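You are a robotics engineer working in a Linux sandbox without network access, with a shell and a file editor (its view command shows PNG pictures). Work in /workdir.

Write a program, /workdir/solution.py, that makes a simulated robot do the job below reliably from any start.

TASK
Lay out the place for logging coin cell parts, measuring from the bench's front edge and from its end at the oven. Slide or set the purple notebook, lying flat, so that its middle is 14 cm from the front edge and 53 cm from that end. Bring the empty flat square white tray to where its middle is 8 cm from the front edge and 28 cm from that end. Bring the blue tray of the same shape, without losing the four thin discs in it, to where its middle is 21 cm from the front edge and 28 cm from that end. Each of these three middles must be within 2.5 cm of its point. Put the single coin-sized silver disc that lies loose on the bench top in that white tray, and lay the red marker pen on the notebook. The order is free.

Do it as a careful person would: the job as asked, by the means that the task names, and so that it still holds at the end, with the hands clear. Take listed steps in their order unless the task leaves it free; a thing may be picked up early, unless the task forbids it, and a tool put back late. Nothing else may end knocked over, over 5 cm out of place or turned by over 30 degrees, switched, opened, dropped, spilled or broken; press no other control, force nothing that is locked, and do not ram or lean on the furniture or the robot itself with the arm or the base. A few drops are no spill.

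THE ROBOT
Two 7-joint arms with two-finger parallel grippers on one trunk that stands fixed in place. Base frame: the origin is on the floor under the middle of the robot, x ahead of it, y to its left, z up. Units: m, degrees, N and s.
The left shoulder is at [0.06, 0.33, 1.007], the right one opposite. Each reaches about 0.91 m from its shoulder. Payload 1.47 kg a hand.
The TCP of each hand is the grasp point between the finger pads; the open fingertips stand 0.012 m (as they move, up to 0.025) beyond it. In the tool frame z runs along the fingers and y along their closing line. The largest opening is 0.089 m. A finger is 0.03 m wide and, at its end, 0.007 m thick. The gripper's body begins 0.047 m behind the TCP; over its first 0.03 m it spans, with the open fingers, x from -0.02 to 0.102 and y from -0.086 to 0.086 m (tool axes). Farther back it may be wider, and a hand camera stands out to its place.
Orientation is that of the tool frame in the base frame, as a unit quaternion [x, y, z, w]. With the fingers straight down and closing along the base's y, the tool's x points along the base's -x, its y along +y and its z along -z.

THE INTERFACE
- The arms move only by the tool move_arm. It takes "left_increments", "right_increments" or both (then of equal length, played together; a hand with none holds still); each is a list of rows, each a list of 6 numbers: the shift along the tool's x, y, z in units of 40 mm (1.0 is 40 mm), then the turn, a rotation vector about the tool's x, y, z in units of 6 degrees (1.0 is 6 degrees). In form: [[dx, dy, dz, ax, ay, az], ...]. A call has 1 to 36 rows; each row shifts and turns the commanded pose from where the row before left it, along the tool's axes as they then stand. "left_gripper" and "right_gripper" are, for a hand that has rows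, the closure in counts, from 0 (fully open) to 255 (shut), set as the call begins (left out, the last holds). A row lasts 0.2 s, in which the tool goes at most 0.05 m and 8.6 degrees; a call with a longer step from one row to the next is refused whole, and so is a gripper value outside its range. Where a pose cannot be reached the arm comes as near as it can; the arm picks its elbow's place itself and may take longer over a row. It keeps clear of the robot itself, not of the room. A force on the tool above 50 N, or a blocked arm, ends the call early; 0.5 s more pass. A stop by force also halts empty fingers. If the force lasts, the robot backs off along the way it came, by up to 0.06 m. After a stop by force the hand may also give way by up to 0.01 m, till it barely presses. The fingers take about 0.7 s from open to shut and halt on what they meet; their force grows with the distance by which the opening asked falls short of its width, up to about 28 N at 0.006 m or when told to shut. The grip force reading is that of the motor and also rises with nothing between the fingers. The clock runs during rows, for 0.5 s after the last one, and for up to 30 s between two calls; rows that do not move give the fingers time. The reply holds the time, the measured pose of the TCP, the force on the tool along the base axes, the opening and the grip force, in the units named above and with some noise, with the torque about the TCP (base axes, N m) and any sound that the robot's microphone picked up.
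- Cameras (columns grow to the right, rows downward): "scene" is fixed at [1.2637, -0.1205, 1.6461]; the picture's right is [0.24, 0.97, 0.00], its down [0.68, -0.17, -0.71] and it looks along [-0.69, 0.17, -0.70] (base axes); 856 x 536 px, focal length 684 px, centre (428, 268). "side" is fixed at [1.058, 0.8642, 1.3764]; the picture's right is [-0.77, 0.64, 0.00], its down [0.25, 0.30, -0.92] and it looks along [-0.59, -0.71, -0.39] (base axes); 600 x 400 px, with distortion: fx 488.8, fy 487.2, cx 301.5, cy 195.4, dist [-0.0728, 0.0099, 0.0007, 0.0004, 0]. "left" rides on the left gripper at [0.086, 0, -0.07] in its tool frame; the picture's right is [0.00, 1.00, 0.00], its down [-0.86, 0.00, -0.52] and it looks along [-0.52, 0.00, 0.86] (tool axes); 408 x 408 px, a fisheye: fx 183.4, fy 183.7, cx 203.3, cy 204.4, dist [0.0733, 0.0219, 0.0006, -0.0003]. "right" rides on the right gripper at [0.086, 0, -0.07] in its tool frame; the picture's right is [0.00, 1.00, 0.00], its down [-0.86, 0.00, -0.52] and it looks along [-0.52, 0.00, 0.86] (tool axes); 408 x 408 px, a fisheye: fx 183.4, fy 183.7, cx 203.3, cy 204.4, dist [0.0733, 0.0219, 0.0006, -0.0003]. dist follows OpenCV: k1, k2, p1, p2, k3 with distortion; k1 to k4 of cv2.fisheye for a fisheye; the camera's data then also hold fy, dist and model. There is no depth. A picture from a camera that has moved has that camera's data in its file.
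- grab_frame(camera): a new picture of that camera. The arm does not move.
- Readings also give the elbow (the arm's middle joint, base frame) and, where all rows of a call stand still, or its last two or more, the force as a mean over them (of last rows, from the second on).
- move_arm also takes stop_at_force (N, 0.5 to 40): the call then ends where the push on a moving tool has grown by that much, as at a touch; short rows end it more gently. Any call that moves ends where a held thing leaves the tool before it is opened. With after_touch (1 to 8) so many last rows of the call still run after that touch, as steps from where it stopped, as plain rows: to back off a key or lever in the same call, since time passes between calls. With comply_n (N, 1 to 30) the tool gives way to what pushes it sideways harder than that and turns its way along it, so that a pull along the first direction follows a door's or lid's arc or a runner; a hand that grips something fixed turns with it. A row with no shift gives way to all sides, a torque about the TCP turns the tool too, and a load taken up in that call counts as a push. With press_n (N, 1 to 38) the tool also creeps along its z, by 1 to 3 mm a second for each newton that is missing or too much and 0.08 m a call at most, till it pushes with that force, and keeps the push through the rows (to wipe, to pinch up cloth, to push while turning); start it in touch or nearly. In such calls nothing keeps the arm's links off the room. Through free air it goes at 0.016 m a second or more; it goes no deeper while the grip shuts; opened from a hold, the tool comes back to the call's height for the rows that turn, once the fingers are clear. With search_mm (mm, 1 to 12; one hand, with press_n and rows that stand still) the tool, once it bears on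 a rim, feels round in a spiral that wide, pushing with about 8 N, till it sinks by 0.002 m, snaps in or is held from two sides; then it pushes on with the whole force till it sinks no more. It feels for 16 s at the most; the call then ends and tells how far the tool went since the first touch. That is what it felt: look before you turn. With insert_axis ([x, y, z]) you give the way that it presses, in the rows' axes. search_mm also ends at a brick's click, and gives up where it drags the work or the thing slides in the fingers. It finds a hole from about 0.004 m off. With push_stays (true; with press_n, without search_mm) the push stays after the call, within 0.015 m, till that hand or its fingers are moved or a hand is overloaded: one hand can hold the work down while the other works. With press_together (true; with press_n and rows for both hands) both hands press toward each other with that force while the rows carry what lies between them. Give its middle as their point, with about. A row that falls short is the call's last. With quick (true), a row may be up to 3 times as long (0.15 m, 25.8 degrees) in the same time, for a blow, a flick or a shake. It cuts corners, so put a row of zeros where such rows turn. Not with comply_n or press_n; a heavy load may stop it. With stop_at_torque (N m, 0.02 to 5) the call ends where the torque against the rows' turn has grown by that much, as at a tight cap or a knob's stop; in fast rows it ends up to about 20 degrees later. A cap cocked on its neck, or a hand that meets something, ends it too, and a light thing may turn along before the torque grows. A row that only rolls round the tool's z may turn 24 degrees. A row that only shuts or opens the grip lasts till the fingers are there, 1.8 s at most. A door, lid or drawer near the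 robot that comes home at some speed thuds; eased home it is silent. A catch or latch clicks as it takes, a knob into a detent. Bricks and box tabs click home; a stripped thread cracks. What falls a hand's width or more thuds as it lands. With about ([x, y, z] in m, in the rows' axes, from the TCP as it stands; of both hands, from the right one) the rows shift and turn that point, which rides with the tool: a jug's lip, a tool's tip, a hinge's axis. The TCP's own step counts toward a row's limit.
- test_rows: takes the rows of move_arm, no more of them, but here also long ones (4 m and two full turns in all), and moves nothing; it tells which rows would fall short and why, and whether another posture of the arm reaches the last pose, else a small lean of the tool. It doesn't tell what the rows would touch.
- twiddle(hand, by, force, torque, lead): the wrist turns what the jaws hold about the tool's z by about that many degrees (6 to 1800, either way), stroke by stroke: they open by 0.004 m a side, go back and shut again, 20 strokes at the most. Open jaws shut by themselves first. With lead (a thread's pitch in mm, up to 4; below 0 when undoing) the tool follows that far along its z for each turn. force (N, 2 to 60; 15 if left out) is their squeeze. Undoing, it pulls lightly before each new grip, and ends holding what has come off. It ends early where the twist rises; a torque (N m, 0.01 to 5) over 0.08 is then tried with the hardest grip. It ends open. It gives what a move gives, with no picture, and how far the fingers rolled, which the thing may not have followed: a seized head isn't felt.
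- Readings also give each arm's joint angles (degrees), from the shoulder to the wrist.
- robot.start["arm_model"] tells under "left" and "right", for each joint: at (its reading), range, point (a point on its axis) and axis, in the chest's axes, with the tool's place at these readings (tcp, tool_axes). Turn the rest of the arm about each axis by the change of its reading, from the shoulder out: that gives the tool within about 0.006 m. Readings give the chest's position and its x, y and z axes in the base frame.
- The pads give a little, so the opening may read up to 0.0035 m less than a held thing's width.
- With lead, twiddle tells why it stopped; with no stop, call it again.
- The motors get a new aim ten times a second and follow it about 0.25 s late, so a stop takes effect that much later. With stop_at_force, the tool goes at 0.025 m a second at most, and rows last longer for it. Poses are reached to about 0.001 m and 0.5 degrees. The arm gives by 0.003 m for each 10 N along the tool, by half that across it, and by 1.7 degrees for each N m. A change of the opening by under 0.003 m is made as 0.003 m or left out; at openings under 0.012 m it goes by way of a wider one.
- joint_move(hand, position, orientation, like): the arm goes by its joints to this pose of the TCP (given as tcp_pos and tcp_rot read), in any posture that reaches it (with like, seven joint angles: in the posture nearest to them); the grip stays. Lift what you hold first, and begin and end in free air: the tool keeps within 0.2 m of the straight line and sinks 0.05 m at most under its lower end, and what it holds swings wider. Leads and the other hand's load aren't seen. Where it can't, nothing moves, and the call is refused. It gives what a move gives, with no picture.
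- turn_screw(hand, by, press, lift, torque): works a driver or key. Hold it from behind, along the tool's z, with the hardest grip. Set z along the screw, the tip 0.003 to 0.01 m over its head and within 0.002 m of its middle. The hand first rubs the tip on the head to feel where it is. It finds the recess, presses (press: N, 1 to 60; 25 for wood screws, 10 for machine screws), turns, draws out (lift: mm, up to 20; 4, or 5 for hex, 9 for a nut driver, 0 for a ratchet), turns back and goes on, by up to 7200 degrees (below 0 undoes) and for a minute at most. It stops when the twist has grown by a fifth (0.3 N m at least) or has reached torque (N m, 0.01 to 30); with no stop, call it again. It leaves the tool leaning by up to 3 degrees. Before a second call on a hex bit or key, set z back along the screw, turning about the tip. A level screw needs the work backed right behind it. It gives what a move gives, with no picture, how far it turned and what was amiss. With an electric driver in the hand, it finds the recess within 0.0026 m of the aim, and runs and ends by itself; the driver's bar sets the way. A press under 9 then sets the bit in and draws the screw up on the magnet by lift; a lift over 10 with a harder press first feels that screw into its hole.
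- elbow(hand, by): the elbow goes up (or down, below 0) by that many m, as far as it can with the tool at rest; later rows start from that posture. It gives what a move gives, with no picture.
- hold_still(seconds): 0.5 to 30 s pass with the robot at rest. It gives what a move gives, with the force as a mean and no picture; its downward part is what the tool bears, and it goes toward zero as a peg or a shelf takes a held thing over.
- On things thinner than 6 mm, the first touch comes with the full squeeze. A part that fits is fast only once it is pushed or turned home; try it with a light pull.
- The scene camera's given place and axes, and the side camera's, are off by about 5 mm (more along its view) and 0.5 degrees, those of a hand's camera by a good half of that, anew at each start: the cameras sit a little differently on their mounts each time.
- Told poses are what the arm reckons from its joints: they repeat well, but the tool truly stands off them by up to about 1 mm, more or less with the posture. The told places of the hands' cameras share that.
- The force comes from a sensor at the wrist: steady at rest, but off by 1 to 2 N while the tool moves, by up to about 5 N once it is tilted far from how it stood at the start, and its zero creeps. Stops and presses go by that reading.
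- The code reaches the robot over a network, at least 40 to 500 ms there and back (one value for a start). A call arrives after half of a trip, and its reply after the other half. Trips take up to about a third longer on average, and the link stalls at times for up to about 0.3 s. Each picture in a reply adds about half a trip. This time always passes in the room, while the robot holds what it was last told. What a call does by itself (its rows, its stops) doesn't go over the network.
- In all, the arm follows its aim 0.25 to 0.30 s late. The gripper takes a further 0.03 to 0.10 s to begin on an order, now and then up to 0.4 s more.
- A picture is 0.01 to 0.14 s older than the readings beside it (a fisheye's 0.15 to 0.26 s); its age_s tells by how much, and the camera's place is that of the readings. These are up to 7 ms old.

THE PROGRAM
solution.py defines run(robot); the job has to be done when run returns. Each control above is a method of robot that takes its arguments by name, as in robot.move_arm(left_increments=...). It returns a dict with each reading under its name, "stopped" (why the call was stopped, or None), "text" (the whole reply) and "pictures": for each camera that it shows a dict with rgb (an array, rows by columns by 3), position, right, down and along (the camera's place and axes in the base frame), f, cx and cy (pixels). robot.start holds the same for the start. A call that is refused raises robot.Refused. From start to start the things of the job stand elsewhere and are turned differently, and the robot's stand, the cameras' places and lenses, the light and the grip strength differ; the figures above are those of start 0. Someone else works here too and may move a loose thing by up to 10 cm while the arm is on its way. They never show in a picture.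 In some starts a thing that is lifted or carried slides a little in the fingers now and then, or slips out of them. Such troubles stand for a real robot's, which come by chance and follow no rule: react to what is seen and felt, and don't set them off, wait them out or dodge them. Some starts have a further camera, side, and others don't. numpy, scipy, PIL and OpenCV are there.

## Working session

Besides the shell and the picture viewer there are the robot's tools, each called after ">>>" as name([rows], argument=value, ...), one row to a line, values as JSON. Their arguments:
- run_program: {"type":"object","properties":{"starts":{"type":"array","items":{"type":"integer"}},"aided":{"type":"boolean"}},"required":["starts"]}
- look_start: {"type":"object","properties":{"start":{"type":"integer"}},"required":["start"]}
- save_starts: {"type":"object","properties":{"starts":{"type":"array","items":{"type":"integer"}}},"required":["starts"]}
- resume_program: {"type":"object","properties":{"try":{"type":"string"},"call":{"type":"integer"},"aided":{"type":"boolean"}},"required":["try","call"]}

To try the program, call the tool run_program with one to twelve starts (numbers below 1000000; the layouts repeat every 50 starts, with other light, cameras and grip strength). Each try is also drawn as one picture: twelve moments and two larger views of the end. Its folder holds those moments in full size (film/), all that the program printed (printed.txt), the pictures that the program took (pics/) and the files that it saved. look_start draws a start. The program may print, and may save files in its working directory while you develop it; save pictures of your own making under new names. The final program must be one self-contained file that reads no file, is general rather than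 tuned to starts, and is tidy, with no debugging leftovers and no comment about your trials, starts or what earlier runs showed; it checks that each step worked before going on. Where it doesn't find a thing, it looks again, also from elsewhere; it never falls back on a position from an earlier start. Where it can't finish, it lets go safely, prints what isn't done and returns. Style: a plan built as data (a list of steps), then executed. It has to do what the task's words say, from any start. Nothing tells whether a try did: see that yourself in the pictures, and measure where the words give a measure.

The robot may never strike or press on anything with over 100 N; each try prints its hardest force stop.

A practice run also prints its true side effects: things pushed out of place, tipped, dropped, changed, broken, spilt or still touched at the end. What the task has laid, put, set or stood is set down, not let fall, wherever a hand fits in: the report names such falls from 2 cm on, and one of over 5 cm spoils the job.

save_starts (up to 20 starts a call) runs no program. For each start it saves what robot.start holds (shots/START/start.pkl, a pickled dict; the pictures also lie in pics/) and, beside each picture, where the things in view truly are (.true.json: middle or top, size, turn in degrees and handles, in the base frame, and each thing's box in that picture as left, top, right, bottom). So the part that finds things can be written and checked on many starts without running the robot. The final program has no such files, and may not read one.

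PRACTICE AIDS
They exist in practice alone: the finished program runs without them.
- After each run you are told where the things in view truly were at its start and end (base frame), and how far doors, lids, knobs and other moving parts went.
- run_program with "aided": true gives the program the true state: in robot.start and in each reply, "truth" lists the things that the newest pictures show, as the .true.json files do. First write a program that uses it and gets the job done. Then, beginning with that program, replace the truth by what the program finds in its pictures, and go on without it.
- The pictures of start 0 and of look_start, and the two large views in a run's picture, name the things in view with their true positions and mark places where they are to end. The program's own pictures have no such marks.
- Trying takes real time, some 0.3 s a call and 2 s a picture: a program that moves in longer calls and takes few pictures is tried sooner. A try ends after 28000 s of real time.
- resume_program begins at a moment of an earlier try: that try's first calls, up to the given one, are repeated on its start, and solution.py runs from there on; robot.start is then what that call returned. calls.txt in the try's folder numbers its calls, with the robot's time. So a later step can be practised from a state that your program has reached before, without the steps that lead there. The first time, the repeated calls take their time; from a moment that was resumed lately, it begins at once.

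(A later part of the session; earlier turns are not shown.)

>>> run_program(starts=[1003,1011,1017,1024,1029,1033,1040,1046,2008,2014,2021,2036])

```text
start 1003: the program ran to its end; ended at 181 s after 124 calls; force stops 0; side effects: none; picture: runs/028_start1003/film.png
truly, at the start (base frame, m): notebook middle [0.506, 0.379, 0.866], turned -90.0 degrees; front strip of the bench top [0.57, 0.6, 0.86], turned -90.0 degrees; cell parts tray middle [0.576, -0.325, 0.867], turned 168.0 degrees; cell parts tray middle [0.688, -0.282, 0.867], turned -5.0 degrees; coin cell can middle [0.599, -0.248, 0.861], turned 10.0 degrees; marker pen middle [0.566, -0.093, 0.869], turned -179.0 degrees; stirring rod middle [0.73, 0.15, 0.863], turned -88.0 degrees; coin cell spacer middle [0.672, -0.266, 0.864], turned -5.0 degrees; coin cell spacer middle [0.67, -0.297, 0.864], turned -5.0 degrees; coin cell spacer middle [0.705, -0.269, 0.864], turned -5.0 degrees; coin cell spacer middle [0.702, -0.3, 0.864], turned -5.0 degrees; pellet press power button middle [0.83, 0.095, 0.955], slid to -0.0 (shut 0.0, open 0.002); pellet press release button middle [0.857, 0.095, 0.976], slid to -0.0 (shut 0.0, open 0.002); mixer cup middle [0.82, -0.07, 0.942], slid to -0.0 (shut 0.0, open 0.003); pellet press start button middle [0.885, 0.095, 0.998], slid to -0.0 (shut 0.0, open 0.002)
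truly, at the end (base frame, m): notebook middle [0.571, 0.087, 0.866], turned -80.0 degrees; front strip of the bench top [0.57, 0.6, 0.86], turned -90.0 degrees; cell parts tray middle [0.512, -0.169, 0.867], turned 180.0 degrees; cell parts tray middle [0.643, -0.17, 0.867], turned 0.0 degrees; coin cell can middle [0.51, -0.169, 0.865], turned 9.0 degrees; marker pen middle [0.577, 0.086, 0.882], turned -170.0 degrees; coin cell spacer middle [0.626, -0.186, 0.864], turned -2.0 degrees; coin cell spacer middle [0.626, -0.155, 0.864], turned 0.0 degrees; coin cell spacer middle [0.659, -0.186, 0.864], turned -4.0 degrees; coin cell spacer middle [0.658, -0.155, 0.864], turned -2.0 degrees; stirring rod middle [0.73, 0.15, 0.863], turned -88.0 degrees
truly, parts that move: pellet press power button slides from 0 (shut) to 2 (open) mm: -0 at the start, -0 to -0 on the way, -0 at the end; pellet press release button slides from 0 (shut) to 2 (open) mm: -0 at the start, -0 to -0 on the way, -0 at the end; mixer cup slides from 0 (shut) to 3 (open) mm: -0 at the start, -0 to -0 on the way, -0 at the end; pellet press start button slides from 0 (shut) to 2 (open) mm: -0 at the start, -0 to -0 on the way, -0 at the end; stirrer plate heat dial turns from 270 (shut) to 0 (open) degrees: 270 at the start, 270 to 270 on the way, 270 at the end; top bench unit drawer slides from 0 (shut) to 475 (open) mm: 0 at the start, 0 to 0 on the way, 0 at the end; stirrer plate stir dial turns from 0 (shut) to 180 (open) degrees: 0 at the start, 0 to 0 on the way, 0 at the end
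marker pen: the marker pen is not where it was last seen
Done: everything is in its place.

start 1011: the program ran to its end; ended at 190 s after 127 calls; force stops 0; side effects: none; picture: runs/028_start1011/film.png
truly, at the start (base frame, m): notebook middle [0.63, 0.231, 0.866], turned -90.0 degrees; front strip of the bench top [0.62, 0.65, 0.86], turned -90.0 degrees; cell parts tray middle [0.566, -0.2, 0.867], turned -71.0 degrees; cell parts tray middle [0.705, -0.221, 0.867], turned 11.0 degrees; coin cell can middle [0.745, -0.005, 0.861], turned -41.0 degrees; marker pen middle [0.577, -0.005, 0.869], turned 3.0 degrees; coin cell spacer middle [0.685, -0.21, 0.864], turned 11.0 degrees; coin cell spacer middle [0.691, -0.24, 0.864], turned 11.0 degrees; teaspoon middle [0.79, 0.78, 0.867], turned -86.0 degrees; coin cell spacer middle [0.718, -0.203, 0.864], turned 11.0 degrees; coin cell spacer middle [0.724, -0.234, 0.864], turned 11.0 degrees
truly, at the end (base frame, m): notebook middle [0.621, 0.137, 0.866], turned -92.0 degrees; front strip of the bench top [0.62, 0.65, 0.86], turned -90.0 degrees; cell parts tray middle [0.562, -0.118, 0.867], turned -90.0 degrees; cell parts tray middle [0.69, -0.115, 0.867], turned 0.0 degrees; coin cell can middle [0.562, -0.117, 0.865], turned -42.0 degrees; marker pen middle [0.626, 0.133, 0.882], turned -2.0 degrees; coin cell spacer middle [0.673, -0.132, 0.864], turned 0.0 degrees; coin cell spacer middle [0.673, -0.101, 0.864], turned 0.0 degrees; coin cell spacer middle [0.706, -0.131, 0.864], turned 0.0 degrees; coin cell spacer middle [0.706, -0.101, 0.864], turned 0.0 degrees; stirring rod middle [0.78, 0.2, 0.863], turned -88.0 degrees
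truly, parts that move: mixer cup slides from 0 (shut) to 3 (open) mm: -0 at the start, -0 to -0 on the way, -0 at the end; stirrer plate heat dial turns from 270 (shut) to 0 (open) degrees: 270 at the start, 270 to 270 on the way, 270 at the end; stirrer plate stir dial turns from 0 (shut) to 180 (open) degrees: 0 at the start, 0 to 0 on the way, 0 at the end; top bench unit drawer slides from 0 (shut) to 475 (open) mm: 0 at the start, 0 to 0 on the way, 0 at the end; pellet press power button slides from 0 (shut) to 2 (open) mm: -0 at the start, -0 to -0 on the way, -0 at the end; pellet press release button slides from 0 (shut) to 2 (open) mm: -0 at the start, -0 to -0 on the way, -0 at the end; pellet press start button slides from 0 (shut) to 2 (open) mm: -0 at the start, -0 to -0 on the way, -0 at the end; pellet press guard door turns from 0 (shut) to 115 (open) degrees: 0 at the start, 0 to 0 on the way, 0 at the end
Done: everything is in its place.

start 1017: the program ran to its end; ended at 222 s after 128 calls; force stops 0; side effects: none; picture: runs/028_start1017/film.png
truly, at the start (base frame, m): notebook middle [0.586, 0.42, 0.866], turned -90.0 degrees; front strip of the bench top [0.62, 0.65, 0.86], turned -90.0 degrees; cell parts tray middle [0.518, -0.271, 0.867], turned -94.0 degrees; cell parts tray middle [0.712, -0.275, 0.867], turned 167.0 degrees; coin cell can middle [0.667, -0.011, 0.861], turned -58.0 degrees; marker pen middle [0.546, -0.018, 0.869], turned 160.0 degrees; coin cell spacer middle [0.7, -0.256, 0.864], turned 167.0 degrees; coin cell spacer middle [0.693, -0.286, 0.864], turned 167.0 degrees
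truly, at the end (base frame, m): notebook middle [0.62, 0.143, 0.866], turned -84.0 degrees; front strip of the bench top [0.62, 0.65, 0.86], turned -90.0 degrees; cell parts tray middle [0.563, -0.118, 0.867], turned -90.0 degrees; cell parts tray middle [0.69, -0.119, 0.867], turned -180.0 degrees; coin cell can middle [0.56, -0.117, 0.865], turned -57.0 degrees; marker pen middle [0.626, 0.142, 0.882], turned -175.0 degrees; coin cell spacer middle [0.675, -0.134, 0.864], turned -180.0 degrees; coin cell spacer middle [0.675, -0.103, 0.864], turned 180.0 degrees; coin cell spacer middle [0.708, -0.134, 0.864], turned 180.0 degrees; coin cell spacer middle [0.708, -0.103, 0.864], turned 180.0 degrees; stirring rod middle [0.78, 0.2, 0.863], turned -88.0 degrees
truly, parts that move: mixer cup slides from 0 (shut) to 3 (open) mm: -0 at the start, -0 to -0 on the way, -0 at the end; stirrer plate heat dial turns from 270 (shut) to 0 (open) degrees: 270 at the start, 270 to 270 on the way, 270 at the end; stirrer plate stir dial turns from 0 (shut) to 180 (open) degrees: 0 at the start, 0 to 0 on the way, 0 at the end; top bench unit drawer slides from 0 (shut) to 475 (open) mm: 0 at the start, 0 to 0 on the way, 0 at the end; pellet press power button slides from 0 (shut) to 2 (open) mm: -0 at the start, -0 to -0 on the way, -0 at the end; pellet press release button slides from 0 (shut) to 2 (open) mm: -0 at the start, -0 to -0 on the way, -0 at the end; pellet press start button slides from 0 (shut) to 2 (open) mm: -0 at the start, -0 to -0 on the way, -0 at the end; pellet press guard door turns from 0 (shut) to 115 (open) degrees: 0 at the start, 0 to 0 on the way, 0 at the end
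Done: everything is in its place.

start 1024: the program ran to its end; ended at 292 s after 189 calls; force stops 0; side effects: none; picture: runs/028_start1024/film.png
truly, at the start (base frame, m): notebook middle [0.604, 0.389, 0.866], turned -90.0 degrees; front strip of the bench top [0.67, 0.65, 0.86], turned -90.0 degrees; cell parts tray middle [0.631, -0.279, 0.867], turned 134.0 degrees; cell parts tray middle [0.772, -0.27, 0.867], turned 50.0 degrees; coin cell can middle [0.791, -0.003, 0.861], turned 15.0 degrees; marker pen middle [0.543, 0.081, 0.869], turned 90.0 degrees; coin cell spacer middle [0.75, -0.273, 0.864], turned 50.0 degrees; coin cell spacer middle [0.771, -0.248, 0.864], turned 50.0 degrees; coin cell spacer middle [0.773, -0.293, 0.864], turned 50.0 degrees; coin cell spacer middle [0.794, -0.268, 0.864], turned 50.0 degrees
truly, at the end (base frame, m): notebook middle [0.671, 0.136, 0.866], turned -85.0 degrees; front strip of the bench top [0.67, 0.65, 0.86], turned -90.0 degrees; cell parts tray middle [0.61, -0.116, 0.867], turned 90.0 degrees; cell parts tray middle [0.742, -0.119, 0.867], turned 90.0 degrees; coin cell can middle [0.61, -0.109, 0.865], turned 25.0 degrees; marker pen middle [0.677, 0.134, 0.882], turned -176.0 degrees; coin cell spacer middle [0.727, -0.136, 0.864], turned 90.0 degrees; coin cell spacer middle [0.727, -0.103, 0.864], turned 90.0 degrees; coin cell spacer middle [0.758, -0.136, 0.864], turned 90.0 degrees
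truly, parts that move: mixer cup slides from 0 (shut) to 3 (open) mm: -0 at the start, -0 to -0 on the way, -0 at the end; stirrer plate heat dial turns from 270 (shut) to 0 (open) degrees: 270 at the start, 270 to 270 on the way, 270 at the end; stirrer plate stir dial turns from 0 (shut) to 180 (open) degrees: 0 at the start, 0 to 0 on the way, 0 at the end; top bench unit drawer slides from 0 (shut) to 475 (open) mm: 0 at the start, 0 to 0 on the way, 0 at the end; pellet press power button slides from 0 (shut) to 2 (open) mm: -0 at the start, -0 to -0 on the way, -0 at the end; pellet press release button slides from 0 (shut) to 2 (open) mm: -0 at the start, -0 to -0 on the way, -0 at the end; pellet press start button slides from 0 (shut) to 2 (open) mm: -0 at the start, -0 to -0 on the way, -0 at the end; pellet press guard door turns from 0 (shut) to 115 (open) degrees: 0 at the start, 0 to 0 on the way, 0 at the end
Done: everything is in its place.

start 1029: the program ran to its end; ended at 231 s after 124 calls; force stops 0; side effects: none; picture: runs/028_start1029/film.png
truly, at the start (base frame, m): notebook middle [0.65, 0.328, 0.866], turned -90.0 degrees; front strip of the bench top [0.62, 0.65, 0.86], turned -90.0 degrees; cell parts tray middle [0.538, -0.211, 0.867], turned 108.0 degrees; cell parts tray middle [0.691, -0.261, 0.867], turned 55.0 degrees; coin cell can middle [0.716, -0.019, 0.861], turned 25.0 degrees; marker pen middle [0.56, -0.015, 0.869], turned -15.0 degrees; coin cell spacer middle [0.669, -0.267, 0.864], turned 55.0 degrees; coin cell spacer middle [0.688, -0.239, 0.864], turned 55.0 degrees; coin cell spacer middle [0.694, -0.284, 0.864], turned 55.0 degrees; coin cell spacer middle [0.713, -0.257, 0.864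], turned 55.0 degrees
truly, at the end (base frame, m): notebook middle [0.632, 0.136, 0.866], turned -91.0 degrees; front strip of the bench top [0.62, 0.65, 0.86], turned -90.0 degrees; cell parts tray middle [0.561, -0.121, 0.867], turned 90.0 degrees; cell parts tray middle [0.692, -0.123, 0.867], turned 90.0 degrees; coin cell can middle [0.56, -0.12, 0.865], turned 22.0 degrees; marker pen middle [0.634, 0.131, 0.882], turned -1.0 degrees; coin cell spacer middle [0.677, -0.14, 0.864], turned 90.0 degrees; coin cell spacer middle [0.677, -0.107, 0.864], turned 90.0 degrees; coin cell spacer middle [0.708, -0.14, 0.864], turned 90.0 degrees; coin cell spacer middle [0.708, -0.107, 0.864], turned 90.0 degrees; stirring rod middle [0.78, 0.2, 0.863], turned -88.0 degrees
truly, parts that move: mixer cup slides from 0 (shut) to 3 (open) mm: -0 at the start, -0 to -0 on the way, -0 at the end; stirrer plate heat dial turns from 270 (shut) to 0 (open) degrees: 270 at the start, 270 to 270 on the way, 270 at the end; stirrer plate stir dial turns from 0 (shut) to 180 (open) degrees: 0 at the start, 0 to 0 on the way, 0 at the end; top bench unit drawer slides from 0 (shut) to 475 (open) mm: 0 at the start, 0 to 0 on the way, 0 at the end; pellet press power button slides from 0 (shut) to 2 (open) mm: -0 at the start, -0 to -0 on the way, -0 at the end; pellet press release button slides from 0 (shut) to 2 (open) mm: -0 at the start, -0 to -0 on the way, -0 at the end; pellet press start button slides from 0 (shut) to 2 (open) mm: -0 at the start, -0 to -0 on the way, -0 at the end; pellet press guard door turns from 0 (shut) to 115 (open) degrees: 0 at the start, 0 to 0 on the way, 0 at the end
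Done: everything is in its place.

start 1033: the program ran to its end; ended at 288 s after 155 calls; force stops 0; side effects: none; picture: runs/028_start1033/film.png
truly, at the start (base frame, m): notebook middle [0.629, 0.359, 0.866], turned -90.0 degrees; front strip of the bench top [0.62, 0.65, 0.86], turned -90.0 degrees; cell parts tray middle [0.55, -0.306, 0.867], turned 172.0 degrees; cell parts tray middle [0.682, -0.28, 0.867], turned 104.0 degrees; coin cell can middle [0.7, -0.035, 0.861], turned 36.0 degrees; marker pen middle [0.491, 0.12, 0.869], turned -88.0 degrees; coin cell spacer middle [0.663, -0.268, 0.864], turned 104.0 degrees; coin cell spacer middle [0.672, -0.3, 0.864], turned 104.0 degrees; coin cell spacer middle [0.694, -0.261, 0.864], turned 104.0 degrees; coin cell spacer middle [0.702, -0.293, 0.864], turned 104.0 degrees
truly, at the end (base frame, m): notebook middle [0.623, 0.141, 0.866], turned -90.0 degrees; front strip of the bench top [0.62, 0.65, 0.86], turned -90.0 degrees; cell parts tray middle [0.56, -0.116, 0.867], turned -180.0 degrees; cell parts tray middle [0.691, -0.118, 0.867], turned 180.0 degrees; coin cell can middle [0.559, -0.114, 0.865], turned 48.0 degrees; marker pen middle [0.628, 0.137, 0.882], turned 0.0 degrees; coin cell spacer middle [0.676, -0.132, 0.864], turned 180.0 degrees; coin cell spacer middle [0.676, -0.101, 0.864], turned 180.0 degrees; coin cell spacer middle [0.709, -0.132, 0.864], turned 180.0 degrees; coin cell spacer middle [0.709, -0.101, 0.864], turned 180.0 degrees; stirring rod middle [0.78, 0.2, 0.863], turned -88.0 degrees
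truly, parts that move: mixer cup slides from 0 (shut) to 3 (open) mm: -0 at the start, -0 to -0 on the way, -0 at the end; stirrer plate heat dial turns from 270 (shut) to 0 (open) degrees: 270 at the start, 270 to 270 on the way, 270 at the end; stirrer plate stir dial turns from 0 (shut) to 180 (open) degrees: 0 at the start, 0 to 0 on the way, 0 at the end; top bench unit drawer slides from 0 (shut) to 475 (open) mm: 0 at the start, 0 to 0 on the way, 0 at the end; pellet press power button slides from 0 (shut) to 2 (open) mm: -0 at the start, -0 to -0 on the way, -0 at the end; pellet press release button slides from 0 (shut) to 2 (open) mm: -0 at the start, -0 to -0 on the way, -0 at the end; second bench unit drawer slides from 0 (shut) to 475 (open) mm: 0 at the start, 0 to 0 on the way, 0 at the end; pellet press start button slides from 0 (shut) to 2 (open) mm: -0 at the start, -0 to -0 on the way, -0 at the end
notebook: the notebook is not where it was last seen
Done: everything is in its place.

start 1040: the program ran to its end; ended at 245 s after 139 calls; force stops 0; side effects: none; picture: runs/028_start1040/film.png
truly, at the start (base frame, m): notebook middle [0.684, 0.55, 0.866], turned -90.0 degrees; front strip of the bench top [0.67, 0.7, 0.86], turned -90.0 degrees; cell parts tray middle [0.575, -0.163, 0.867], turned -35.0 degrees; cell parts tray middle [0.764, -0.182, 0.867], turned -11.0 degrees; coin cell can middle [0.752, 0.014, 0.861], turned 162.0 degrees; marker pen middle [0.61, 0.035, 0.869], turned -15.0 degrees; coin cell spacer middle [0.744, -0.195, 0.864], turned -11.0 degrees; coin cell spacer middle [0.75, -0.164, 0.864], turned -11.0 degrees
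truly, at the end (base frame, m): notebook middle [0.671, 0.191, 0.866], turned -87.0 degrees; front strip of the bench top [0.67, 0.7, 0.86], turned -90.0 degrees; cell parts tray middle [0.61, -0.068, 0.867], turned 0.0 degrees; cell parts tray middle [0.74, -0.069, 0.867], turned 0.0 degrees; coin cell can middle [0.609, -0.07, 0.865], turned 154.0 degrees; marker pen middle [0.674, 0.186, 0.882], turned 3.0 degrees; coin cell spacer middle [0.722, -0.085, 0.864], turned 1.0 degrees
truly, parts that move: mixer cup slides from 0 (shut) to 3 (open) mm: -0 at the start, -0 to -0 on the way, -0 at the end; stirrer plate heat dial turns from 270 (shut) to 0 (open) degrees: 270 at the start, 270 to 270 on the way, 270 at the end; stirrer plate stir dial turns from 0 (shut) to 180 (open) degrees: 0 at the start, 0 to 0 on the way, 0 at the end; top bench unit drawer slides from 0 (shut) to 475 (open) mm: 0 at the start, 0 to 0 on the way, 0 at the end; pellet press power button slides from 0 (shut) to 2 (open) mm: -0 at the start, -0 to -0 on the way, -0 at the end; pellet press release button slides from 0 (shut) to 2 (open) mm: -0 at the start, -0 to -0 on the way, -0 at the end; pellet press start button slides from 0 (shut) to 2 (open) mm: -0 at the start, -0 to -0 on the way, -0 at the end; pellet press guard door turns from 0 (shut) to 115 (open) degrees: 0 at the start, 0 to 0 on the way, 0 at the end
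Done: everything is in its place.

start 1046: the program ran to its end; ended at 230 s after 152 calls; force stops 0; side effects: none; picture: runs/028_start1046/film.png
truly, at the start (base frame, m): notebook middle [0.72, 0.398, 0.866], turned -90.0 degrees; front strip of the bench top [0.62, 0.6, 0.86], turned -90.0 degrees; cell parts tray middle [0.529, -0.255, 0.867], turned -77.0 degrees; cell parts tray middle [0.745, -0.255, 0.867], turned -9.0 degrees; coin cell can middle [0.717, -0.098, 0.861], turned 108.0 degrees; marker pen middle [0.56, -0.065, 0.869], turned -15.0 degrees
truly, at the end (base frame, m): notebook middle [0.626, 0.089, 0.866], turned -88.0 degrees; front strip of the bench top [0.62, 0.6, 0.86], turned -90.0 degrees; cell parts tray middle [0.564, -0.167, 0.867], turned -90.0 degrees; cell parts tray middle [0.691, -0.168, 0.867], turned 0.0 degrees; coin cell can middle [0.56, -0.166, 0.865], turned 107.0 degrees; marker pen middle [0.632, 0.085, 0.882], turned 2.0 degrees; coin cell spacer middle [0.674, -0.183, 0.864], turned 0.0 degrees; coin cell spacer middle [0.675, -0.152, 0.864], turned 0.0 degrees; coin cell spacer middle [0.707, -0.183, 0.864], turned 0.0 degrees; coin cell spacer middle [0.708, -0.152, 0.864], turned 0.0 degrees; stirring rod middle [0.78, 0.15, 0.863], turned -88.0 degrees
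truly, parts that move: mixer cup slides from 0 (shut) to 3 (open) mm: -0 at the start, -0 to -0 on the way, -0 at the end; top bench unit drawer slides from 0 (shut) to 475 (open) mm: 0 at the start, 0 to 0 on the way, 0 at the end; stirrer plate heat dial turns from 270 (shut) to 0 (open) degrees: 270 at the start, 270 to 270 on the way, 270 at the end; stirrer plate stir dial turns from 0 (shut) to 180 (open) degrees: 0 at the start, 0 to 0 on the way, 0 at the end; pellet press power button slides from 0 (shut) to 2 (open) mm: -0 at the start, -0 to -0 on the way, -0 at the end; pellet press release button slides from 0 (shut) to 2 (open) mm: -0 at the start, -0 to -0 on the way, -0 at the end; pellet press start button slides from 0 (shut) to 2 (open) mm: -0 at the start, -0 to -0 on the way, -0 at the end; pellet press guard door turns from 0 (shut) to 115 (open) degrees: 0 at the start, 0 to 0 on the way, 0 at the end
Done: everything is in its place.

start 2008: the program ran to its end; ended at 249 s after 129 calls; force stops 0; side effects: none; picture: runs/028_start2008/film.png
truly, at the start (base frame, m): notebook middle [0.622, 0.337, 0.866], turned -90.0 degrees; front strip of the bench top [0.67, 0.65, 0.86], turned -90.0 degrees; cell parts tray middle [0.581, -0.289, 0.867], turned 59.0 degrees; cell parts tray middle [0.781, -0.277, 0.867], turned -1.0 degrees; coin cell can middle [0.724, -0.051, 0.861], turned -16.0 degrees; marker pen middle [0.592, -0.023, 0.869], turned -179.0 degrees; coin cell spacer middle [0.764, -0.262, 0.864], turned -1.0 degrees; coin cell spacer middle [0.764, -0.293, 0.864], turned -1.0 degrees; coin cell spacer middle [0.797, -0.262, 0.864], turned -1.0 degrees; coin cell spacer middle [0.797, -0.293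, 0.864], turned -1.0 degrees
truly, at the end (base frame, m): notebook middle [0.671, 0.135, 0.866], turned -85.0 degrees; front strip of the bench top [0.67, 0.65, 0.86], turned -90.0 degrees; cell parts tray middle [0.612, -0.12, 0.867], turned 90.0 degrees; cell parts tray middle [0.741, -0.118, 0.867], turned 0.0 degrees; coin cell can middle [0.611, -0.119, 0.865], turned 2.0 degrees; marker pen middle [0.674, 0.139, 0.882], turned -174.0 degrees; coin cell spacer middle [0.723, -0.134, 0.864], turned 0.0 degrees; coin cell spacer middle [0.723, -0.103, 0.864], turned 0.0 degrees; coin cell spacer middle [0.756, -0.134, 0.864], turned 0.0 degrees
truly, parts that move: mixer cup slides from 0 (shut) to 3 (open) mm: -0 at the start, -0 to -0 on the way, -0 at the end; stirrer plate heat dial turns from 270 (shut) to 0 (open) degrees: 270 at the start, 270 to 270 on the way, 270 at the end; stirrer plate stir dial turns from 0 (shut) to 180 (open) degrees: 0 at the start, 0 to 0 on the way, 0 at the end; top bench unit drawer slides from 0 (shut) to 475 (open) mm: 0 at the start, 0 to 0 on the way, 0 at the end; pellet press power button slides from 0 (shut) to 2 (open) mm: -0 at the start, -0 to -0 on the way, -0 at the end; pellet press release button slides from 0 (shut) to 2 (open) mm: -0 at the start, -0 to -0 on the way, -0 at the end; pellet press start button slides from 0 (shut) to 2 (open) mm: -0 at the start, -0 to -0 on the way, -0 at the end; pellet press guard door turns from 0 (shut) to 115 (open) degrees: 0 at the start, 0 to 0 on the way, 0 at the end
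Done: everything is in its place.

start 2014: the program ran to its end; ended at 196 s after 130 calls; force stops 0; side effects: none; picture: runs/028_start2014/film.png
truly, at the start (base frame, m): notebook middle [0.644, 0.385, 0.866], turned -90.0 degrees; front strip of the bench top [0.62, 0.6, 0.86], turned -90.0 degrees; cell parts tray middle [0.534, -0.271, 0.867], turned -55.0 degrees; cell parts tray middle [0.74, -0.323, 0.867], turned -119.0 degrees; coin cell can middle [0.709, -0.076, 0.861], turned -147.0 degrees; marker pen middle [0.588, -0.065, 0.869], turned 175.0 degrees; coin cell spacer middle [0.718, -0.329, 0.864], turned -119.0 degrees; coin cell spacer middle [0.734, -0.3, 0.864], turned -119.0 degrees
truly, at the end (base frame, m): notebook middle [0.624, 0.091, 0.866], turned -85.0 degrees; front strip of the bench top [0.62, 0.6, 0.86], turned -90.0 degrees; cell parts tray middle [0.561, -0.168, 0.867], turned -89.0 degrees; cell parts tray middle [0.69, -0.167, 0.867], turned -90.0 degrees; coin cell can middle [0.56, -0.168, 0.865], turned -140.0 degrees; marker pen middle [0.63, 0.09, 0.882], turned -176.0 degrees; coin cell spacer middle [0.674, -0.182, 0.864], turned -90.0 degrees; coin cell spacer middle [0.674, -0.149, 0.864], turned -90.0 degrees; coin cell spacer middle [0.705, -0.182, 0.864], turned -90.0 degrees; coin cell spacer middle [0.705, -0.149, 0.864], turned -90.0 degrees; stirring rod middle [0.78, 0.15, 0.863], turned -88.0 degrees
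truly, parts that move: mixer cup slides from 0 (shut) to 3 (open) mm: -0 at the start, -0 to -0 on the way, -0 at the end; top bench unit drawer slides from 0 (shut) to 475 (open) mm: 0 at the start, 0 to 0 on the way, 0 at the end; stirrer plate heat dial turns from 270 (shut) to 0 (open) degrees: 270 at the start, 270 to 270 on the way, 270 at the end; stirrer plate stir dial turns from 0 (shut) to 180 (open) degrees: 0 at the start, 0 to 0 on the way, 0 at the end; pellet press power button slides from 0 (shut) to 2 (open) mm: -0 at the start, -0 to -0 on the way, -0 at the end; pellet press release button slides from 0 (shut) to 2 (open) mm: -0 at the start, -0 to -0 on the way, -0 at the end; pellet press start button slides from 0 (shut) to 2 (open) mm: -0 at the start, -0 to -0 on the way, -0 at the end; pellet press guard door turns from 0 (shut) to 115 (open) degrees: 0 at the start, 0 to 0 on the way, 0 at the end
Done: everything is in its place.

start 2021: the program ran to its end; ended at 179 s after 120 calls; force stops 0; side effects: none; picture: runs/028_start2021/film.png
truly, at the start (base frame, m): notebook middle [0.589, 0.478, 0.866], turned -90.0 degrees; front strip of the bench top [0.57, 0.65, 0.86], turned -90.0 degrees; cell parts tray middle [0.553, -0.246, 0.867], turned 75.0 degrees; cell parts tray middle [0.681, -0.266, 0.867], turned -18.0 degrees; coin cell can middle [0.606, -0.035, 0.861], turned 156.0 degrees; marker pen middle [0.51, -0.015, 0.869], turned -15.0 degrees; coin cell spacer middle [0.66, -0.276, 0.864], turned -18.0 degrees; coin cell spacer middle [0.669, -0.247, 0.864], turned -18.0 degrees
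truly, at the end (base frame, m): notebook middle [0.574, 0.143, 0.866], turned -89.0 degrees; front strip of the bench top [0.57, 0.65, 0.86], turned -90.0 degrees; cell parts tray middle [0.511, -0.112, 0.867], turned 90.0 degrees; cell parts tray middle [0.641, -0.12, 0.867], turned 0.0 degrees; coin cell can middle [0.51, -0.113, 0.865], turned 156.0 degrees; marker pen middle [0.578, 0.138, 0.882], turned 0.0 degrees; coin cell spacer middle [0.624, -0.136, 0.864], turned 0.0 degrees; coin cell spacer middle [0.624, -0.105, 0.864], turned 0.0 degrees; coin cell spacer middle [0.657, -0.136, 0.864], turned 0.0 degrees; coin cell spacer middle [0.657, -0.105, 0.864], turned 0.0 degrees; stirring rod middle [0.73, 0.2, 0.863], turned -88.0 degrees
truly, parts that move: mixer cup slides from 0 (shut) to 3 (open) mm: -0 at the start, -0 to -0 on the way, -0 at the end; stirrer plate heat dial turns from 270 (shut) to 0 (open) degrees: 270 at the start, 270 to 270 on the way, 270 at the end; stirrer plate stir dial turns from 0 (shut) to 180 (open) degrees: 0 at the start, 0 to 0 on the way, 0 at the end; top bench unit drawer slides from 0 (shut) to 475 (open) mm: 0 at the start, 0 to 0 on the way, 0 at the end; pellet press power button slides from 0 (shut) to 2 (open) mm: -0 at the start, -0 to -0 on the way, -0 at the end; pellet press release button slides from 0 (shut) to 2 (open) mm: -0 at the start, -0 to -0 on the way, -0 at the end; pellet press start button slides from 0 (shut) to 2 (open) mm: -0 at the start, -0 to -0 on the way, -0 at the end; pellet press guard door turns from 0 (shut) to 115 (open) degrees: 0 at the start, 0 to 0 on the way, 0 at the end
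Done: everything is in its place.

start 2036: the program ran to its end; ended at 191 s after 128 calls; force stops 0; side effects: none; picture: runs/028_start2036/film.png
truly, at the start (base frame, m): notebook middle [0.596, 0.294, 0.866], turned -90.0 degrees; front strip of the bench top [0.62, 0.6, 0.86], turned -90.0 degrees; cell parts tray middle [0.557, -0.319, 0.867], turned -43.0 degrees; cell parts tray middle [0.689, -0.304, 0.867], turned -144.0 degrees; coin cell can middle [0.7, -0.075, 0.861], turned -99.0 degrees; marker pen middle [0.56, -0.065, 0.869], turned -15.0 degrees; coin cell spacer middle [0.667, -0.3, 0.864], turned -144.0 degrees; coin cell spacer middle [0.693, -0.281, 0.864], turned -144.0 degrees; coin cell spacer middle [0.685, -0.326, 0.864], turned -144.0 degrees; coin cell spacer middle [0.711, -0.306, 0.864], turned -144.0 degrees
truly, at the end (base frame, m): notebook middle [0.622, 0.094, 0.866], turned -85.0 degrees; front strip of the bench top [0.62, 0.6, 0.86], turned -90.0 degrees; cell parts tray middle [0.559, -0.168, 0.867], turned 0.0 degrees; cell parts tray middle [0.692, -0.172, 0.867], turned -90.0 degrees; coin cell can middle [0.557, -0.167, 0.865], turned -72.0 degrees; marker pen middle [0.625, 0.086, 0.882], turned 5.0 degrees; coin cell spacer middle [0.676, -0.188, 0.864], turned -90.0 degrees; coin cell spacer middle [0.676, -0.155, 0.864], turned -90.0 degrees; coin cell spacer middle [0.707, -0.188, 0.864], turned -90.0 degrees; coin cell spacer middle [0.707, -0.155, 0.864], turned -90.0 degrees; stirring rod middle [0.78, 0.15, 0.863], turned -88.0 degrees
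truly, parts that move: mixer cup slides from 0 (shut) to 3 (open) mm: -0 at the start, -0 to -0 on the way, -0 at the end; top bench unit drawer slides from 0 (shut) to 475 (open) mm: 0 at the start, 0 to 0 on the way, 0 at the end; stirrer plate heat dial turns from 270 (shut) to 0 (open) degrees: 270 at the start, 270 to 270 on the way, 270 at the end; stirrer plate stir dial turns from 0 (shut) to 180 (open) degrees: 0 at the start, 0 to 0 on the way, 0 at the end; pellet press power button slides from 0 (shut) to 2 (open) mm: -0 at the start, -0 to -0 on the way, -0 at the end; pellet press release button slides from 0 (shut) to 2 (open) mm: -0 at the start, -0 to -0 on the way, -0 at the end; pellet press start button slides from 0 (shut) to 2 (open) mm: -0 at the start, -0 to -0 on the way, -0 at the end; pellet press guard door turns from 0 (shut) to 115 (open) degrees: 0 at the start, 0 to 0 on the way, 0 at the end
Done: everything is in its place.
```

View /workdir/runs/028_start1040/film.png

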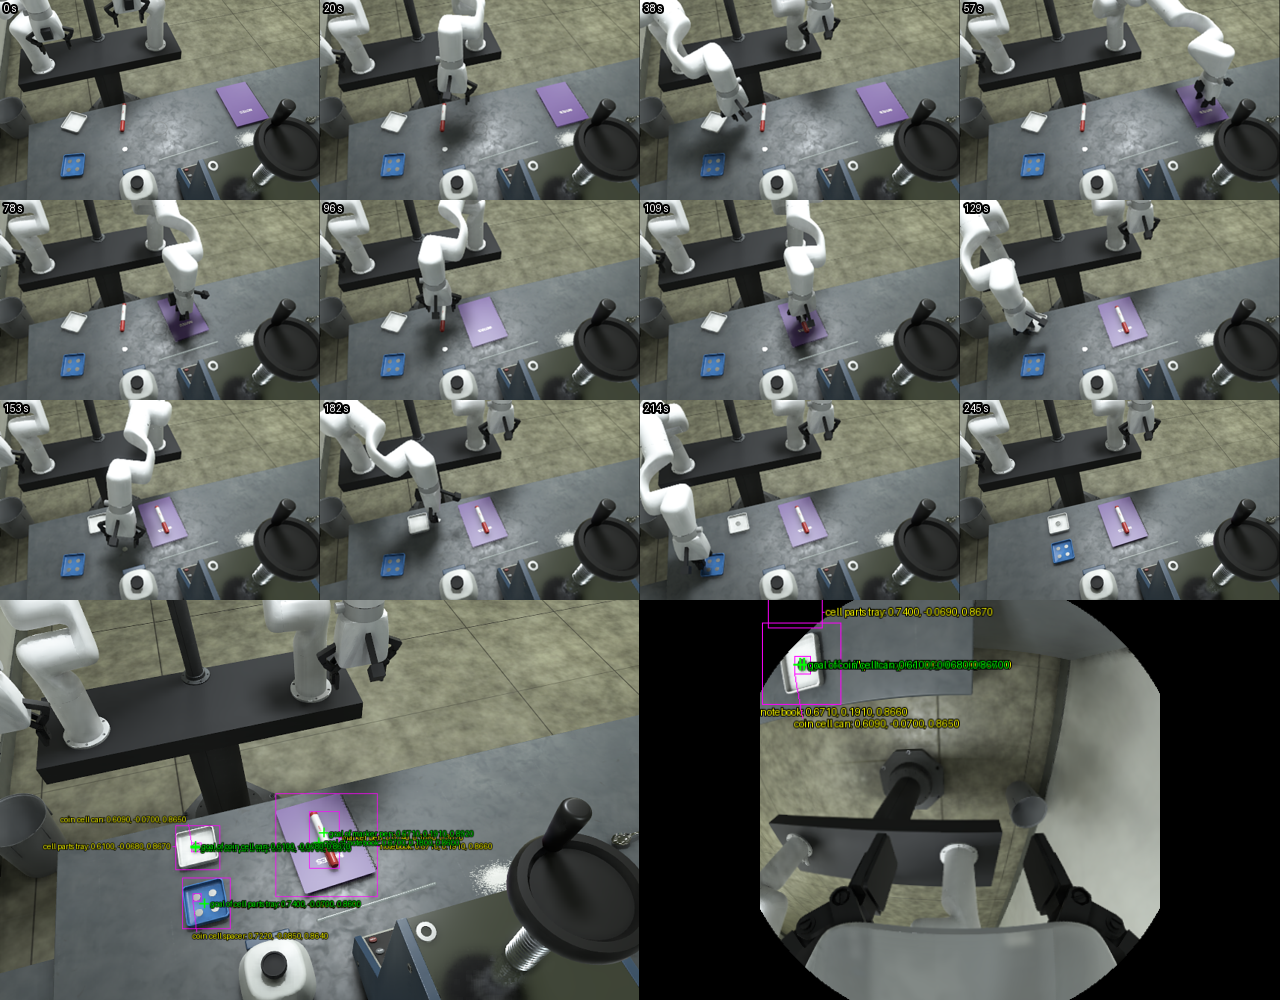

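```bash
cd /workdir && for r in 1024 1040 2008; do ls runs/028_start$r/pics | tail -4; done; cat runs/028_start1024/calls.txt | cut -c1-110 | awk 'NR%6==0' | head -40
```

```text
217_left.json
217_left.png
221_right.json
221_right.png
166_right.json
166_right.png
169_right.json
169_right.png
154_left.json
154_left.png
158_right.json
158_right.png
6 10.3 s grab_frame
12 21.7 s move_arm
18 33.1 s move_arm
24 41.8 s move_arm
30 52.8 s move_arm
36 62.0 s move_arm
42 71.4 s move_arm
48 77.9 s move_arm
54 85.9 s move_arm
60 97.6 s move_arm
66 106.3 s move_arm
72 117.0 s move_arm
78 122.8 s grab_frame
84 135.2 s move_arm
90 143.5 s move_arm
96 152.8 s move_arm
102 160.6 s move_arm
108 173.0 s move_arm
114 178.6 s move_arm
120 187.8 s grab_frame
126 196.6 s move_arm
132 205.3 s move_arm
138 213.3 s move_arm
144 224.4 s move_arm
150 231.6 s move_arm
156 238.0 s move_arm
162 249.4 s move_arm
168 255.7 s grab_frame
174 264.7 s grab_frame
180 274.5 s move_arm
186 287.2 s move_arm
```

```bash
cd /workdir && python3 - <<'E'
import glob,cv2,numpy as np
ims=[]
for r in sorted(glob.glob('runs/028_*')):
    p=sorted(glob.glob(r+'/pics/*_right.png'))[-1]
    im=cv2.imread(p)[60:260,100:320]
    im=cv2.resize(im,None,fx=1.5,fy=1.5,interpolation=cv2.INTER_CUBIC)
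    cv2.putText(im,r.split('start')[1],(5,20),0,0.7,(0,255,255),2)
    ims.append(im)
cv2.imwrite('/tmp/ends028.png',np.vstack([np.hstack(ims[i:i+4]) for i in (0,4,8)]))
E
```

```text
(no output)
```

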